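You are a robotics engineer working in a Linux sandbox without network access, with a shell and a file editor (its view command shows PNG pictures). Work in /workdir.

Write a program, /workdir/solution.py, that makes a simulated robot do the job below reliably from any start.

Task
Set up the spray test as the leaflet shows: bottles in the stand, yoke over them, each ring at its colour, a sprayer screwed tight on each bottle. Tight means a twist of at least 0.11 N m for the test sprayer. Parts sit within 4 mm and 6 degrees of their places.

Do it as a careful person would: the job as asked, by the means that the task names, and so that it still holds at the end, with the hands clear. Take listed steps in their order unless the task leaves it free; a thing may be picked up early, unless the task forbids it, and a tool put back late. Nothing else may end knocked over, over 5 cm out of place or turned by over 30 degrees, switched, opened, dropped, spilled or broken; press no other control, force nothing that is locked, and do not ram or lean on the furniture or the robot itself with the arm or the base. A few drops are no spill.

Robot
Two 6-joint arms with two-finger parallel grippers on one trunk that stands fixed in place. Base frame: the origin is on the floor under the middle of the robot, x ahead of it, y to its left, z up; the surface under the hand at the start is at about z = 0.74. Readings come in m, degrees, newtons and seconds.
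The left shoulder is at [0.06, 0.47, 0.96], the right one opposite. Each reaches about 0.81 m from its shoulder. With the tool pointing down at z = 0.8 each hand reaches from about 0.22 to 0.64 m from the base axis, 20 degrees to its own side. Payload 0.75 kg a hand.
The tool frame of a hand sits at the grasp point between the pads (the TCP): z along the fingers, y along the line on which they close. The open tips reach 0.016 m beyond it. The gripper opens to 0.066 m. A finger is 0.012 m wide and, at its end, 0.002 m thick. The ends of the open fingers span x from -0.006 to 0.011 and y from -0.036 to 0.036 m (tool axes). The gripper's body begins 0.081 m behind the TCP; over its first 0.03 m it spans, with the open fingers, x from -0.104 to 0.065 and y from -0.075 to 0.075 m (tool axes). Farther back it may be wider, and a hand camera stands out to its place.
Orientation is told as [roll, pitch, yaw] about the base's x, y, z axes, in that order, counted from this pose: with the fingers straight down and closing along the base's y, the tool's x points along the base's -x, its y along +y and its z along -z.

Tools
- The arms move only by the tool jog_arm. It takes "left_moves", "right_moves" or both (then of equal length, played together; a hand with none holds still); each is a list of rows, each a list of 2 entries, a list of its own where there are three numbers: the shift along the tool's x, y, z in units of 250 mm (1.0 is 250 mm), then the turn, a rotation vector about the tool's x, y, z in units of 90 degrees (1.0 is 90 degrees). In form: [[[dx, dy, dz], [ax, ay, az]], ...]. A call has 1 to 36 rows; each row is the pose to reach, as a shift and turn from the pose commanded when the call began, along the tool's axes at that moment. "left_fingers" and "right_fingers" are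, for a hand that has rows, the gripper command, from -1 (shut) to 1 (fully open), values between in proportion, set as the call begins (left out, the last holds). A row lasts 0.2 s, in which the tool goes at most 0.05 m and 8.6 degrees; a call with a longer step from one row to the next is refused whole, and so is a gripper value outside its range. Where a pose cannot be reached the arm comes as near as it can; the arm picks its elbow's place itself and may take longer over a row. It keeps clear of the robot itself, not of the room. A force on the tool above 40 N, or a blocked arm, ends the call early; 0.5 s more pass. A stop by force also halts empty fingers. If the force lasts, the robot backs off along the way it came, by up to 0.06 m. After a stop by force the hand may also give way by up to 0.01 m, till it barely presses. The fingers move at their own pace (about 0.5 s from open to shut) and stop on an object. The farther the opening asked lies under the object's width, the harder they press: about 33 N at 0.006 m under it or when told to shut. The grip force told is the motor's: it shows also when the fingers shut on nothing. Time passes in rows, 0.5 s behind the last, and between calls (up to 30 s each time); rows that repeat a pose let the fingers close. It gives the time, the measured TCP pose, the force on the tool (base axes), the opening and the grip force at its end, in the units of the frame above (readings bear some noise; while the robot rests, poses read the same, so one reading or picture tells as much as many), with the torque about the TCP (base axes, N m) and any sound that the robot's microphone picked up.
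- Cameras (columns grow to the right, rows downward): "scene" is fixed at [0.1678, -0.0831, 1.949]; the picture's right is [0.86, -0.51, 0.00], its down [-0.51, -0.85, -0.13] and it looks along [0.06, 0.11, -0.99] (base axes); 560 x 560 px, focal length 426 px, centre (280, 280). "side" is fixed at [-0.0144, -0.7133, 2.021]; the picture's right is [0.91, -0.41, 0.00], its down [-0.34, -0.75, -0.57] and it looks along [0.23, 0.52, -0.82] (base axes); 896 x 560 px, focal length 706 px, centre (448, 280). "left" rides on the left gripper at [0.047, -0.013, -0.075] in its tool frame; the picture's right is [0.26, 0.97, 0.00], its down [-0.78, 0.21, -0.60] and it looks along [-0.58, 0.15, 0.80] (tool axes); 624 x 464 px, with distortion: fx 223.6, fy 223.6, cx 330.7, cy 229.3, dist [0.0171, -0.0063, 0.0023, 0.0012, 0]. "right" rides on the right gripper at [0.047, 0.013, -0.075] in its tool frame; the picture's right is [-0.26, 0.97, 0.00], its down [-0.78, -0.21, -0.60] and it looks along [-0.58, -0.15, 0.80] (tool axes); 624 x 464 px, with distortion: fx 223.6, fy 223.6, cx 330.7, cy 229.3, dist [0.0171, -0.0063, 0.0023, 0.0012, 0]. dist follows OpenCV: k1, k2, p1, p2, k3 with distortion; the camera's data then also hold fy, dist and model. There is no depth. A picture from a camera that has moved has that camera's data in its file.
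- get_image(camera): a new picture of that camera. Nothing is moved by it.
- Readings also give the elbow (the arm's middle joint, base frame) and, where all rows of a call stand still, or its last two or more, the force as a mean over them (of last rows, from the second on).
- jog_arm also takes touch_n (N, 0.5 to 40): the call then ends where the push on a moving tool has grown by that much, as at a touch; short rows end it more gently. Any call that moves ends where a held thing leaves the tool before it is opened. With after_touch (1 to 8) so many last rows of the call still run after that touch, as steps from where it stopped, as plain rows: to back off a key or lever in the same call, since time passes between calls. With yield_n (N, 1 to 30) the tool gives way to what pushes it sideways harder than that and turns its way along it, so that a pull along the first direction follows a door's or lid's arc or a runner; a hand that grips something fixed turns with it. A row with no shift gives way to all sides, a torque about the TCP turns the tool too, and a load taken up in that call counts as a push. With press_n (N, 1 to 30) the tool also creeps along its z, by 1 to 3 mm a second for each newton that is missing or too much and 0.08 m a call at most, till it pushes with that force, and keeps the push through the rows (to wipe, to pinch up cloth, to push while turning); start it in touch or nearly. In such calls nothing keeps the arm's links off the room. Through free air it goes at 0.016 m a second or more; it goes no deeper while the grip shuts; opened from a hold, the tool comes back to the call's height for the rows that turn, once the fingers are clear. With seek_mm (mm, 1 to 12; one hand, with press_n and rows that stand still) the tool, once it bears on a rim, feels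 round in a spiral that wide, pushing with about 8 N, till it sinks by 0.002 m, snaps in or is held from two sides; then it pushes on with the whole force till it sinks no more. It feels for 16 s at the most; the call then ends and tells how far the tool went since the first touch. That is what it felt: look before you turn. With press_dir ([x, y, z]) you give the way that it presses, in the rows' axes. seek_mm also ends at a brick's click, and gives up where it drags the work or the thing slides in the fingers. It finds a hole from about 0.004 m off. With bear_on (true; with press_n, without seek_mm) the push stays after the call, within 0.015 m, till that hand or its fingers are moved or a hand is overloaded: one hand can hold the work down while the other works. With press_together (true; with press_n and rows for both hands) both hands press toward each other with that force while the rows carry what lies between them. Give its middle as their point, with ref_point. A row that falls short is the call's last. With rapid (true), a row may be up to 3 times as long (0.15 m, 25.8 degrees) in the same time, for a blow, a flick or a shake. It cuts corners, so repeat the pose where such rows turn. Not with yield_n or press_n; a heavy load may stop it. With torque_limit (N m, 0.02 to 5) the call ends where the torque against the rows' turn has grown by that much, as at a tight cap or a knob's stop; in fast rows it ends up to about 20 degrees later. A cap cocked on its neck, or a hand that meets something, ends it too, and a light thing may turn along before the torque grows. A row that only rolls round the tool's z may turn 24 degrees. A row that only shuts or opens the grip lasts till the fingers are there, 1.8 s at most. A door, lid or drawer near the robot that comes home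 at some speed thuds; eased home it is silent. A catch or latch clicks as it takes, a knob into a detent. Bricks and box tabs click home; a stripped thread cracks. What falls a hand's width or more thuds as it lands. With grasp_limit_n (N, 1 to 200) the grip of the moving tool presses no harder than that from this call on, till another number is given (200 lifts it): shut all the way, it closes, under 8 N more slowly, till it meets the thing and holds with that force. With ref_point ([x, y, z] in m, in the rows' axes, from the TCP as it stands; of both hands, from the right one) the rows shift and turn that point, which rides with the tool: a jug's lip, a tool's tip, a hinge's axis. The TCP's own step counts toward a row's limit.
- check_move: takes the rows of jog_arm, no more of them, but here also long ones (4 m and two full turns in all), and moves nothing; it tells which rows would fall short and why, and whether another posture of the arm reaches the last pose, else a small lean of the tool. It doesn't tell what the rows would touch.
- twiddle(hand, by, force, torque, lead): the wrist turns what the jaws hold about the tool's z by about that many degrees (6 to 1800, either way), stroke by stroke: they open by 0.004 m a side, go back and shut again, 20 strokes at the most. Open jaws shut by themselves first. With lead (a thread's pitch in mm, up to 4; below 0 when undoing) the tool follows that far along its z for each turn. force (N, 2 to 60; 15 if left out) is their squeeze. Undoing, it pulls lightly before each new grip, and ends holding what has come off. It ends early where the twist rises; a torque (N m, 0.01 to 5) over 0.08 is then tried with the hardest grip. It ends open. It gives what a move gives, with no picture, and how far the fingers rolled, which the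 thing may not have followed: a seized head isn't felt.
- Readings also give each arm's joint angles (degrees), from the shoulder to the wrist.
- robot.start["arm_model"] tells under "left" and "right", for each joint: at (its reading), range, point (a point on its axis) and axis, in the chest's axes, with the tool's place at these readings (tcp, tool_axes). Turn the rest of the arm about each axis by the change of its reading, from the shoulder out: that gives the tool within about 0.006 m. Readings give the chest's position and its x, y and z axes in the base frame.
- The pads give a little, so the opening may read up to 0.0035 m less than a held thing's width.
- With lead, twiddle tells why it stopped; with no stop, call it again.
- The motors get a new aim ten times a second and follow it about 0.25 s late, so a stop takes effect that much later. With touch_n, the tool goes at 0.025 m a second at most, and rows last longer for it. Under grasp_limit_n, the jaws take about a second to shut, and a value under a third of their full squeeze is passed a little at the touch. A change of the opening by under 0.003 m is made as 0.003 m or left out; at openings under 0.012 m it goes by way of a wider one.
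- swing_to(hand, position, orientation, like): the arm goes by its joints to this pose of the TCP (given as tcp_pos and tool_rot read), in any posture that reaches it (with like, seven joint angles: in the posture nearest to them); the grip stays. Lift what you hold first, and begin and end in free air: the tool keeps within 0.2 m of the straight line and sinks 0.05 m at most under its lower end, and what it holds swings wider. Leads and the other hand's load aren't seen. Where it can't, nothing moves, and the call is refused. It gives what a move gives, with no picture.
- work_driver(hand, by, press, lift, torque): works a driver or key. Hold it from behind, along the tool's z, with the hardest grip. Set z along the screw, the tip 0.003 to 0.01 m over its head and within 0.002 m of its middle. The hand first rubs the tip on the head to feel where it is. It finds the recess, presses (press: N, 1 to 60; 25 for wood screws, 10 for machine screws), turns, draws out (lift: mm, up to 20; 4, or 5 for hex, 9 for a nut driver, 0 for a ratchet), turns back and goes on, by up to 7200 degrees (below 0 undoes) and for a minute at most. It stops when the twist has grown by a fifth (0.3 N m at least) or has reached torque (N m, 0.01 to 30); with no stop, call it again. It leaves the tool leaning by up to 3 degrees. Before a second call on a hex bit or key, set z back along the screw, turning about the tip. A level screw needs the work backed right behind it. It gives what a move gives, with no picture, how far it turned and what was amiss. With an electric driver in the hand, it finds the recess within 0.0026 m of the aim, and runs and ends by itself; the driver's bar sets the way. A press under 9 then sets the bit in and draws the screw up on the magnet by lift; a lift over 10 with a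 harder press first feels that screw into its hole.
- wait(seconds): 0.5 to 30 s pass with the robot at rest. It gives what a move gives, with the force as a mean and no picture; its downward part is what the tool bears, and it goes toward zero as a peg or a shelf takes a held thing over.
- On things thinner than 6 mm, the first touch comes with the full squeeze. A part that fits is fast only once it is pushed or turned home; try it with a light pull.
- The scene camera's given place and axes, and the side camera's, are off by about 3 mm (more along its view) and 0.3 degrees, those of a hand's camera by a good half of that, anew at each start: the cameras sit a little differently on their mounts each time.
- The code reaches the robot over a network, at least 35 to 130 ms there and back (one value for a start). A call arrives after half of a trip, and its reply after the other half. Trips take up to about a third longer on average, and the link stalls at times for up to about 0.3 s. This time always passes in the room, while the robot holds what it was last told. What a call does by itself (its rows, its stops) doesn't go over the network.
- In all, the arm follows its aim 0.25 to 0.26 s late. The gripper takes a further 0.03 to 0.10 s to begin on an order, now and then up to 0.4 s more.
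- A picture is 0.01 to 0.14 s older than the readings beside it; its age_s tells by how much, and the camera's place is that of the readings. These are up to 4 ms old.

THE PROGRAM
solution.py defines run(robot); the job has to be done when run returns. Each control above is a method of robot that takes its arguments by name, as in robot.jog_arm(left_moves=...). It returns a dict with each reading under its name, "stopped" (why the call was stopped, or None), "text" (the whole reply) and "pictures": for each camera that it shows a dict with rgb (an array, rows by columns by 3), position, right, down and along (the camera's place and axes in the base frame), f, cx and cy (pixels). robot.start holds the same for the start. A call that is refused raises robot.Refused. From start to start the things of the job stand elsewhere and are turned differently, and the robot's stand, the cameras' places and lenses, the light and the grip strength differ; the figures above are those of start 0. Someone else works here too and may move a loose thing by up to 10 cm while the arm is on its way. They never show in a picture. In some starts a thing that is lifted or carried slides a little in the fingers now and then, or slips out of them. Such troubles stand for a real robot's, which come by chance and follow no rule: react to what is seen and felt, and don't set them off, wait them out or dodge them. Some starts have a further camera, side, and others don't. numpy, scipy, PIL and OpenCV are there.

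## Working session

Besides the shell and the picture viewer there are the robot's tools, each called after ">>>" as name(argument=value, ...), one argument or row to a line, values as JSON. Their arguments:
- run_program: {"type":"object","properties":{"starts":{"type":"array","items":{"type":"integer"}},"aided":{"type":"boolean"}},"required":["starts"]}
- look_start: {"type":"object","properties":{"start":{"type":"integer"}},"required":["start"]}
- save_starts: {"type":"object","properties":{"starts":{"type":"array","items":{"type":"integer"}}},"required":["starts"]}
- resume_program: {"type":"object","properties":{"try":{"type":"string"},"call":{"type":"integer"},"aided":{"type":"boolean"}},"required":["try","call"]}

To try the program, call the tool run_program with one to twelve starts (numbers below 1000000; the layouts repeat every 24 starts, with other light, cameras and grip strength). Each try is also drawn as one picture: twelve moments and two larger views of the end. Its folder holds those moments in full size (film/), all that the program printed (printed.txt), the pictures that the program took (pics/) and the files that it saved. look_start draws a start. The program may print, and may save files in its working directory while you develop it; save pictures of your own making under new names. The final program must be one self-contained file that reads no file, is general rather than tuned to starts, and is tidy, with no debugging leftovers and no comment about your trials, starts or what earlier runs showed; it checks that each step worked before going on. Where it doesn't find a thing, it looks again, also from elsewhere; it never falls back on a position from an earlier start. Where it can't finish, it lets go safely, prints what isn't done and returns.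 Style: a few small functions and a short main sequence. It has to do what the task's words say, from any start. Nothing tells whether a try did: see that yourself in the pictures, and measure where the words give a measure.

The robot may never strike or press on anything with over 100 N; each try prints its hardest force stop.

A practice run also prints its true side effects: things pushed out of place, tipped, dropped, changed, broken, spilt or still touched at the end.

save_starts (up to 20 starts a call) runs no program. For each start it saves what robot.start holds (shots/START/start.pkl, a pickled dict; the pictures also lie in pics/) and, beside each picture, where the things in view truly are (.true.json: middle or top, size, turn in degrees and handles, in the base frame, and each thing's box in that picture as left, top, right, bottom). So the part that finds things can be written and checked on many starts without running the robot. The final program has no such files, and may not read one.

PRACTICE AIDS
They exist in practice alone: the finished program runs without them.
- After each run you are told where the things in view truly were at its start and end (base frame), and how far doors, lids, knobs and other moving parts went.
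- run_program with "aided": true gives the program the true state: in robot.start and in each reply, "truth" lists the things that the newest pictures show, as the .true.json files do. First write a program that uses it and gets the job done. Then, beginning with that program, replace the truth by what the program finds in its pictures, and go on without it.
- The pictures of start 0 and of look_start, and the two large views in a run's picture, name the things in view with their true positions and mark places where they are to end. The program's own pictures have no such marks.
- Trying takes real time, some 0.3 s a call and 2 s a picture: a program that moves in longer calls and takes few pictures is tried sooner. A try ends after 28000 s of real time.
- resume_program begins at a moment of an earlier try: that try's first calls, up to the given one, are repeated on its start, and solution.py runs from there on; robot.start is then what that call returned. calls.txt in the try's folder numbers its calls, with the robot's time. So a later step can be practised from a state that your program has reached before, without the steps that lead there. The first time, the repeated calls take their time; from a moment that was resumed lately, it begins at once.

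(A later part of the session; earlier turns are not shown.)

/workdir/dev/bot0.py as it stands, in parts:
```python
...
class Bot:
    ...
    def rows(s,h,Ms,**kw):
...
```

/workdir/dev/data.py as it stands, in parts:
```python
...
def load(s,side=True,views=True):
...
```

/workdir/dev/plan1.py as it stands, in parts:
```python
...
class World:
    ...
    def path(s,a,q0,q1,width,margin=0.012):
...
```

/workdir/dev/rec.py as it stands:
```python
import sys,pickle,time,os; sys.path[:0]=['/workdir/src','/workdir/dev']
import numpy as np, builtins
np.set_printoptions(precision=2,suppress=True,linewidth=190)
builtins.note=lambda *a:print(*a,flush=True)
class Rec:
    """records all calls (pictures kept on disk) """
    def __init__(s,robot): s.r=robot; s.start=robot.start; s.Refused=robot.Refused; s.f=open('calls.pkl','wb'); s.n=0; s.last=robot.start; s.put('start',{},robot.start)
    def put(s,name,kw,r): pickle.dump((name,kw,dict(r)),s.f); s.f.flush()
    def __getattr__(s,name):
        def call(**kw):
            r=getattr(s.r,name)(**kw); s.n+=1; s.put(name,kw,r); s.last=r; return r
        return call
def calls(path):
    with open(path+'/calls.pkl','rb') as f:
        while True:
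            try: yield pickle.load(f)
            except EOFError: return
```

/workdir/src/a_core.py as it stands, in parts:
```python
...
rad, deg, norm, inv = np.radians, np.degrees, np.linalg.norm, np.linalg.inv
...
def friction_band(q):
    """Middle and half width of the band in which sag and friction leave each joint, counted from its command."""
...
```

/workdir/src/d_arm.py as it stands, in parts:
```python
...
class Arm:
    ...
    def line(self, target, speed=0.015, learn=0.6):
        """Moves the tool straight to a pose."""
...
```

```bash
cd /workdir; cat > tmp/s2.py <<'EOF'
import sys,pickle; sys.path[:0]=['/workdir/src','/workdir/dev']
import rec,cv2
from a_core import *
img=np.full((6*170,1500,3),255,np.uint8)
D=pickle.load(open('runs/025_start6/servo.pkl','rb'))['left']; rows=[]
for c in D:
    if c['fingers'] is not None or len(c['cmd'])<3 or np.isnan(c['cmd']).any(): continue
    mid,half=friction_band(c['q']); way=(c['cmd'][-2]-c['cmd'][-1])/half
    res=c['q']-c['cmd'][-2]-mid+np.sign(way)*half
    if abs(deg(res[1]))>.9 : continue
    rows.append(np.c_[way,deg(res),deg(c['q']),deg(c['q']-c['q0'])])
A=np.array(rows)
for j in range(6):
    s=''
    for sg in(1,-1):
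        B=A[(A[:,j,0]*sg>.6)&(A[:,j,3]*sg>.1),j]; dq=np.abs(B[:,None,2]-B[:,2]); dr=np.abs(B[:,None,1]-B[:,1]); iu=np.triu(np.ones_like(dq),1)>0
        for lo,hi in((0,.1),(.1,.25),(.25,.5),(.5,1),(1,2),(2,5),(5,99)):
            m=iu&(dq>=lo)&(dq<hi); s+=' %.2f'%(1.05*np.median(dr[m])) if m.sum()>3 else '   - '
        s+=' |'
        c0=np.median(A[:,j,2])
        for b in B: cv2.circle(img,(int(750+(b[2]-c0)*60),int(j*170+85-b[1]*100)),2,(255,0,0) if sg>0 else(0,0,255),-1)
    cv2.line(img,(0,j*170+85),(1500,j*170+85),(180,180,180)); print(j,s)
cv2.imwrite('tmp/m.png',img)
EOF
python3 tmp/s2.py
```

```text
0  0.08 0.08 0.08 0.08 0.09 0.10 0.09 | 0.07 0.08 0.07 0.07 0.08 0.09 0.09 |
1  0.28 0.29 0.28 0.29 0.29 0.26 0.23 | 0.18 0.16 0.17 0.19 0.21 0.20 0.20 |
2  0.31 0.31 0.27 0.28 0.29 0.28 0.27 | 0.26 0.26 0.28 0.29 0.32 0.28 0.26 |
3  0.15 0.10 0.10 0.12 0.12 0.10 0.11 | 0.09 0.15 0.17 0.12 0.13 0.13 0.15 |
4  0.19 0.21 0.22 0.21 0.20 0.19 0.19 | 0.21 0.24 0.26 0.23 0.24 0.25 0.24 |
5  0.21 0.22 0.19 0.22 0.21 0.20 0.24 | 0.15 0.14 0.19 0.18 0.22 0.23 0.27 |
```

```bash
cd /workdir; ls; wc -l src/*.py dev/*.py
```

```text
dev
pics
runs
shots
solution.py
src
start0
tmp
   129 src/a_core.py
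   131 src/b_shapes.py
   281 src/c_vision.py
   247 src/d_arm.py
   206 src/e_cell.py
   130 src/f_find.py
   161 src/g_plan.py
   203 src/h_move.py
    75 src/i_screw.py
    83 src/j_main.py
    88 dev/arm1.py
    36 dev/bot0.py
    12 dev/cal9.py
    44 dev/colstat.py
    29 dev/data.py
    29 dev/errm.py
    45 dev/errm2.py
    63 dev/exp1.py
    46 dev/fake.py
    47 dev/geo.py
    31 dev/hooks.py
    42 dev/kin.py
    19 dev/meas.py
     9 dev/mont.py
   133 dev/old_core.py
    75 dev/plan1.py
    17 dev/rec.py
    25 dev/replay.py
    22 dev/servo.py
    13 dev/sf_leaf.py
    38 dev/sf_parts.py
    20 dev/sf_spr.py
    18 dev/sf_stand.py
    83 dev/sfm.py
    35 dev/shapefit.py
    15 dev/top.py
     7 dev/truth.py
    20 dev/viz.py
  2707 total
```

```bash
cd /workdir; cat src/a_core.py src/b_shapes.py
```

```text
import itertools

import cv2
import numpy as np
from scipy.sparse.csgraph import dijkstra
from scipy.spatial import cKDTree
from scipy.spatial.transform import Rotation

cv2.setNumThreads(1)
rad, deg, norm, inv = np.radians, np.degrees, np.linalg.norm, np.linalg.inv
X, Y, Z = np.eye(3)
TABLE = 0.74
rng = np.random.default_rng(1)


class Setback(Exception):
    """A step did not go as planned; the parts have to be looked at anew."""


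# ---------------------------------------------------------------- poses (4 x 4 matrices, or stacks of them)

def pose(p=(0, 0, 0), R=np.eye(3)):
    M = np.zeros(np.broadcast_shapes(np.shape(p)[:-1], np.shape(R)[:-2]) + (4, 4))
    M[..., :3, :3], M[..., :3, 3], M[..., 3, 3] = R, p, 1
    return M


def shift(x=0.0, y=0.0, z=0.0):
    return pose(np.stack(np.broadcast_arrays(x, y, z), -1))


def turn(axis, angle):
    """Pose that turns by angle (rad) about the axis 0, 1 or 2."""
    M = pose(np.zeros(np.shape(angle) + (3,)))
    i, j = (axis + 1) % 3, (axis + 2) % 3
    M[..., i, i] = M[..., j, j] = np.cos(angle)
    M[..., j, i] = np.sin(angle)
    M[..., i, j] = -M[..., j, i]
    return M


def gap(A, B):
    """Shift and rotation vector, in the room's axes, that take pose A to pose B."""
    R = B[..., :3, :3] @ A[..., :3, :3].swapaxes(-1, -2)
    return np.concatenate([B[..., :3, 3] - A[..., :3, 3], Rotation.from_matrix(R).as_rotvec()], -1)


def nudge(M, v):
    """The pose M shifted and turned about its own origin, in the room's axes."""
    return pose(M[..., :3, 3] + v[..., :3], Rotation.from_rotvec(v[..., 3:]).as_matrix() @ M[..., :3, :3])


def carry(M, points):
    offset = M[..., None, :3, 3] if M.ndim > 2 else M[:3, 3]
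    return np.asarray(points) @ M[..., :3, :3].swapaxes(-1, -2) + offset


def unit(v):
    return v / (norm(v, axis=-1, keepdims=True) + 1e-12)


def wrap(angle, period=2 * np.pi):
    return (angle + period / 2) % period - period / 2


def heading(M):
    return np.arctan2(M[..., 1, 0], M[..., 0, 0])


def lean(M):
    return np.arccos(np.clip(M[..., 2, 2], -1, 1))


def grid(*axes):
    """Every combination of the given values, as one flat array for each axis."""
    return [a.ravel() for a in np.meshgrid(*axes, indexing='ij')]


DOWN = turn(1, np.pi)


def hand_pose(p, yaw=0.0, tilt=0.0):
    """Tool pose at p: fingers down, then tipped by tilt toward the direction yaw."""
    return pose(p) @ turn(2, yaw) @ turn(1, -tilt) @ DOWN


# ---------------------------------------------------------------- kinematics of the right arm; the left is its mirror image

SHOULDER = np.array([0.06, -0.47, 0.96])
UPPER_ARM, CROOK, FOREARM, HAND = 0.30585, rad(11.227), 0.3, 0.1997
LIMITS = rad([[-95, 120], [-85, 66], [28, 168], [-165, 165], [12, 119], [-168, 168]])
AXES = (2, 1, 1, 0, 1, 0)
LINKS = (pose(SHOULDER), pose(), turn(1, CROOK) @ shift(z=UPPER_ARM) @ turn(1, -CROOK - np.pi / 2), shift(FOREARM), pose(), pose())
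FLANGE = shift(HAND) @ turn(1, np.pi / 2)


def chain(q):
    """The six joint frames and the tool frame."""
    M, frames = pose(), []
    for link, axis, angle in zip(LINKS, AXES, np.moveaxis(q, -1, 0)):
        M = M @ link @ turn(axis, angle)
        frames.append(M)
    return np.array(frames + [M @ FLANGE])


def posture(M):
    """Joint angles for a tool pose, with the elbow up and the wrist bent forward; NaN where out of reach."""
    R = M[..., :3, :3] @ FLANGE[:3, :3].T
    x, y, z = np.moveaxis(M[..., :3, 3] - R[..., 0] * HAND - SHOULDER, -1, 0)
    cosine = (x * x + y * y + z * z - UPPER_ARM ** 2 - FOREARM ** 2) / (2 * UPPER_ARM * FOREARM)
    bend, waist = np.arccos(np.where(np.abs(cosine) < 1, cosine, np.nan)), np.arctan2(y, x)
    upper = np.arctan2(np.hypot(x, y), z) - np.arctan2(FOREARM * np.sin(bend), UPPER_ARM + FOREARM * np.cos(bend))
    W = (turn(1, np.pi / 2 - upper - bend) @ turn(2, -waist))[..., :3, :3] @ R
    return np.stack([waist, upper - CROOK, bend + CROOK, np.arctan2(W[..., 1, 0], -W[..., 2, 0]),
                     np.arccos(np.clip(W[..., 0, 0], -1, 1)), np.arctan2(W[..., 0, 1], W[..., 0, 2])], -1)


def friction_band(q):
    """Middle and half width of the band in which sag and friction leave each joint, counted from its command."""
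    frames = chain(q)
    upper, fore = np.sin(q[1] + CROOK), np.cos(q[1] + q[2] - np.pi / 2)
    along = frames[6, :3, 2]
    out = along @ frames[0, :3, 0]
    roll, pitch = (np.cross(along, -Z) @ frames[k, :3, AXES[k]] for k in (3, 4))
    rising = np.array([-0.22, -0.28 + 0.42 * upper + 0.21 * fore + 0.15 * out, -0.97 + 0.9 * fore,
                       -0.16 + 0.75 * roll, -0.21 + 0.3 * pitch, -0.33])
    falling = np.array([0.18, 1.55 + 1.74 * upper + 0.1 * fore + 0.12 * out, 0.23 + 0.63 * fore,
                        0.13 + 0.75 * roll, 0.21 + 0.3 * pitch, 0.2])
    return rad(rising + falling) / 2, rad(falling - rising) / 2
from a_core import *


# ---------------------------------------------------------------- shapes (written in mm)

def outline(a, b, r, z=0.0, n=6):
    """Rectangle of half sides a and b with corners of radius r at height z; a circle where a = b = r."""
    t = (np.arange(4 * n) + 0.5) * np.pi / 2 / n
    corners = np.c_[np.cos(t), np.sin(t)]
    return np.c_[np.sign(corners) * [a - r, b - r] + corners * r * 2 / (1 + np.cos(t[0])), z + 0 * t]


def lathe(*profile, at=(0, 0), n=6):
    return np.array([outline(r, r, r, z, n) for r, z in profile]) + [*at, 0]


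def box(a, b, low, high, at=(0, 0)):
    return np.array([outline(a, b, 0, z, 1) for z in (low, high)]) + [*at, 0]


def bar(*sections):
    """Solid through rectangles, each given by (x, z) of two opposite sides and its half width."""
    return np.array([[(x0, -w, z0), (x0, w, z0), (x1, w, z1), (x1, -w, z1)] for x0, z0, x1, z1, w in sections], float)


def skin(rings):
    """Outward-facing triangles of the solid that runs through these outlines."""
    a, b = rings[:-1], np.roll(rings, -1, 1)[:-1]
    c, d = np.roll(rings, -1, 1)[1:], rings[1:]
    faces = [np.stack(f, -2).reshape(-1, 3, 3) for f in ((a, b, c), (a, c, d))]
    if not np.allclose(rings[0], rings[-1]):
        faces += [np.stack(np.broadcast_arrays(r[0], r[1:-1], r[2:]), 1) for r in (rings[0][::-1], rings[-1])]
    faces = np.concatenate(faces)
    return faces if np.linalg.det(faces).sum() > 0 else faces[:, ::-1]


def normals(faces):
    return np.cross(faces[:, 1] - faces[:, 0], faces[:, 2] - faces[:, 0])


def spread_along(a, b, step):
    n = max(1, round(norm(b - a) / step))
    return a + (b - a) * ((np.arange(n) + 0.5) / n)[:, None]


def sprinkle(faces, step):
    """Evenly spread points on triangles."""
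    area = norm(normals(faces), axis=1) / 2
    n = int(6 * area.sum() / step ** 2) + 8
    k = rng.choice(len(faces), n, p=area / area.sum())
    points = np.einsum('nk,nkd->nd', rng.dirichlet([1, 1, 1], n), faces[k])
    return points[np.unique(np.floor(points / step + 0.5) @ [1, 1e3, 1e6], return_index=True)[1]]


class Shape:
    """Coloured solids, with lines and coloured spots drawn on their upper faces; a spot of no colour is a hole."""

    def __init__(self, solids, lines=(), spots=(), step=0.004):
        self.solids = [skin(rings / 1000) for rings, _ in solids]
        self.faces = np.concatenate(self.solids)
        rows = [row for faces in self.solids for row in self.folds(faces, 0.7 * step)]
        for line, drawn in [*((line, True) for line in lines), *spots]:
            for a, b in zip(line / 1000, np.roll(line / 1000, -1, 0)):
                wall = Z if drawn else np.cross(Z, unit(b - a))
                rows += [(p, unit(b - a), Z, wall, X * bool(drawn)) for p in spread_along(a, b, 0.7 * step)]
        self.edges = rng.permutation(np.array(rows))
        patches = [sprinkle(faces, step) for faces in self.solids]
        self.points = np.concatenate(patches)
        self.colours = np.repeat([colour for _, colour in solids], [len(patch) for patch in patches]).astype('U8')
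        for rim, colour in spots:
            self.colours[self.within(rim)] = colour
        self.cut([rim for rim, colour in spots if not colour])
        self.middle = (self.faces.min((0, 1)) + self.faces.max((0, 1))) / 2
        self.radius = norm(self.faces - self.middle, axis=2).max()
        self.palette = sorted(set(self.colours) - {''})
        groups = [rng.permutation(self.points[self.colours == colour]) for colour in self.palette]
        sizes = np.sqrt([len(group) for group in groups])
        groups = [group[:int(130 * size / sizes.sum())] for group, size in zip(groups, sizes)] or [np.zeros((0, 3))]
        self.probes = np.concatenate(groups), np.repeat(np.arange(len(groups)), [len(group) for group in groups])

    def within(self, rim):
        return np.all(np.cross(np.roll(rim, -1, 0) - rim, self.points[:, None] * 1000 - rim)[..., 2] > 0, 1)

    def cut(self, rims):
        for rim in rims:
            outside = ~self.within(rim)
            self.points, self.colours = self.points[outside], self.colours[outside]

    @staticmethod
    def folds(faces, step):
        """Points on the edges: place, direction, both faces' normals, and X where the edge is sharp."""
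        sides = {}
        for face, normal in zip(faces.round(7), unit(normals(faces))):
            for a, b in zip(face, np.roll(face, 1, 0)):
                sides.setdefault(frozenset((tuple(a), tuple(b))), []).append(normal)
        for ends, pair in sides.items():
            if len(ends) == len(pair) == 2 and pair[0] @ pair[1] < 0.997:
                a, b = np.array(sorted(ends))
                for p in spread_along(a, b, step):
                    yield p, unit(b - a), *pair, X * (pair[0] @ pair[1] < 0.6)


LANES = {'blue': (54, 54), 'red': (54, -54), 'green': (-54, 54), 'yellow': (-54, -54)}

STAND = Shape([(box(86, 112, 8, 34), 'grey'), (box(86, 132, 0, 8), 'dark')]
              + [(lathe((9, 34), (9, 93.3), (r, 93.3), (r, 106), at=(0, y), n=3), '') for r, y in ((3.7, 100), (5.6, -100))],
              [outline(23, 23, 0, 32, 1) + [x, y, 0] for x, y in LANES.values()])
STAND.cut([outline(25, 25, 0, 0, 1) + [x, y, 0] for x, y in LANES.values()])
RACK = Shape([(box(22, 115, 106, 112), ''), (box(26, 135, 0, 8), 'dark')] + [(box(22, 3, 8, 106, (0, y)), '') for y in (112, -112)])
RACK.cut([outline(8, 8, 8) + [0, y, 0] for y in (-84, -28, 28, 84)])
LEAFLET = Shape([(bar((-95.5, 0, -93, 0, 210), (54, 265, 56, 264, 210)), 'pale'), (box(95, 210, 0, 1), '')], step=0.008)
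BOTTLE = Shape([(np.array([*(outline(a, a, r, z) for a, r, z in ((20.8, 7, 0), (22, 7, 3), (22, 7, 70), (19.9, 9, 76))),
                           *lathe((13.35, 81.5), (13.25, 110), (12.35, 111.5), (12.35, 114))]), 'pale')], [outline(10.3, 10.3, 10.3, 114)])
YOKE = Shape([(box(81.8, 111.7, 0, 6), 'dark'), (lathe((6, 6), (6, 18), (10, 18), (10, 38), (8.3, 40), n=4), '')],
             spots=[(outline(r, r, r, 6) + [0, y, 0], '') for r, y in ((5.2, 100), (6.9, -100))]
             + [(outline(15.2, 15.2, 15.2, 6) + [x, y, 0], '') for x, y in LANES.values()]
             + [(outline(9.8, 9.8, 9.8, 6) + [x, np.sign(y) * 92.3, 0], colour) for colour, (x, y) in LANES.items()])
RINGS = {colour: Shape([(lathe((18.5, 0), (18.5, 10), (14.75, 10), (14.75, 0), (18.5, 0)), colour)], step=0.003) for colour in LANES}
SPRAYER = Shape([(bar(*((x, low, x, high, w) for x, low, high, w in (
    (-30.6, 43.7, 44.3, 10.4), (-27.2, 34.7, 60.4, 12), (-23.8, 25.4, 62, 12.7), (-18.4, 25.2, 64.6, 13.6), (-6, 24.4, 62, 13.8),
    (9.8, 25.6, 58.6, 13.5), (21, 31.3, 56.2, 11.7), (29, 34, 54.7, 10.3)))), 'white'),
    (lathe((15.7, 0), (15.7, 15.8), (9.2, 15.8), (9.2, 24.5)), 'white'),
    (lathe((2, -95), (2, 0), n=2), 'white'),
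    (np.array([outline(9.1, 9.1, 4.1, x, 2) for x in (31, 44)])[..., ::-1] + [0, 0, 43.8], 'purple'),
    (bar((19.7, 29, 25.4, 31, 7.3), (23.9, 17, 29, 19, 7.3), (29.8, 8, 33.3, 11, 7.3), (35.5, 2.3, 40.6, 3.7, 7.3)), 'purple')], step=0.003)
FINGER = Shape([(np.array([[(x0, y0, z), (x1, y0, z), (x1, y1, z), (x0, y1, z)] for z, x0, x1, y0, y1 in (
    (16, -5, 10, -1, 4), (0, -9, 12, 0, 10), (-25, -19, 19, 2, 23), (-58, -31, 31, 4, 31), (-77, -32, 32, 4, 31))], float), '')], step=0.03)
PALM = Shape([(box(33, 78, -112, -79, (-2, 0)), ''), (box(34, 32, -215, -112), ''), (box(44, 24, -145, -98, (-75, 0)), ''),
              (box(22, 28, -135, -92, (52, 0)), '')], step=0.03)
LIMB = Shape([(box(45, 55, -30, 330), '')], step=0.05)
PLATFORM = Shape([(box(210, 606, 767, 830, (-33, 0)), '')], step=0.1)
```

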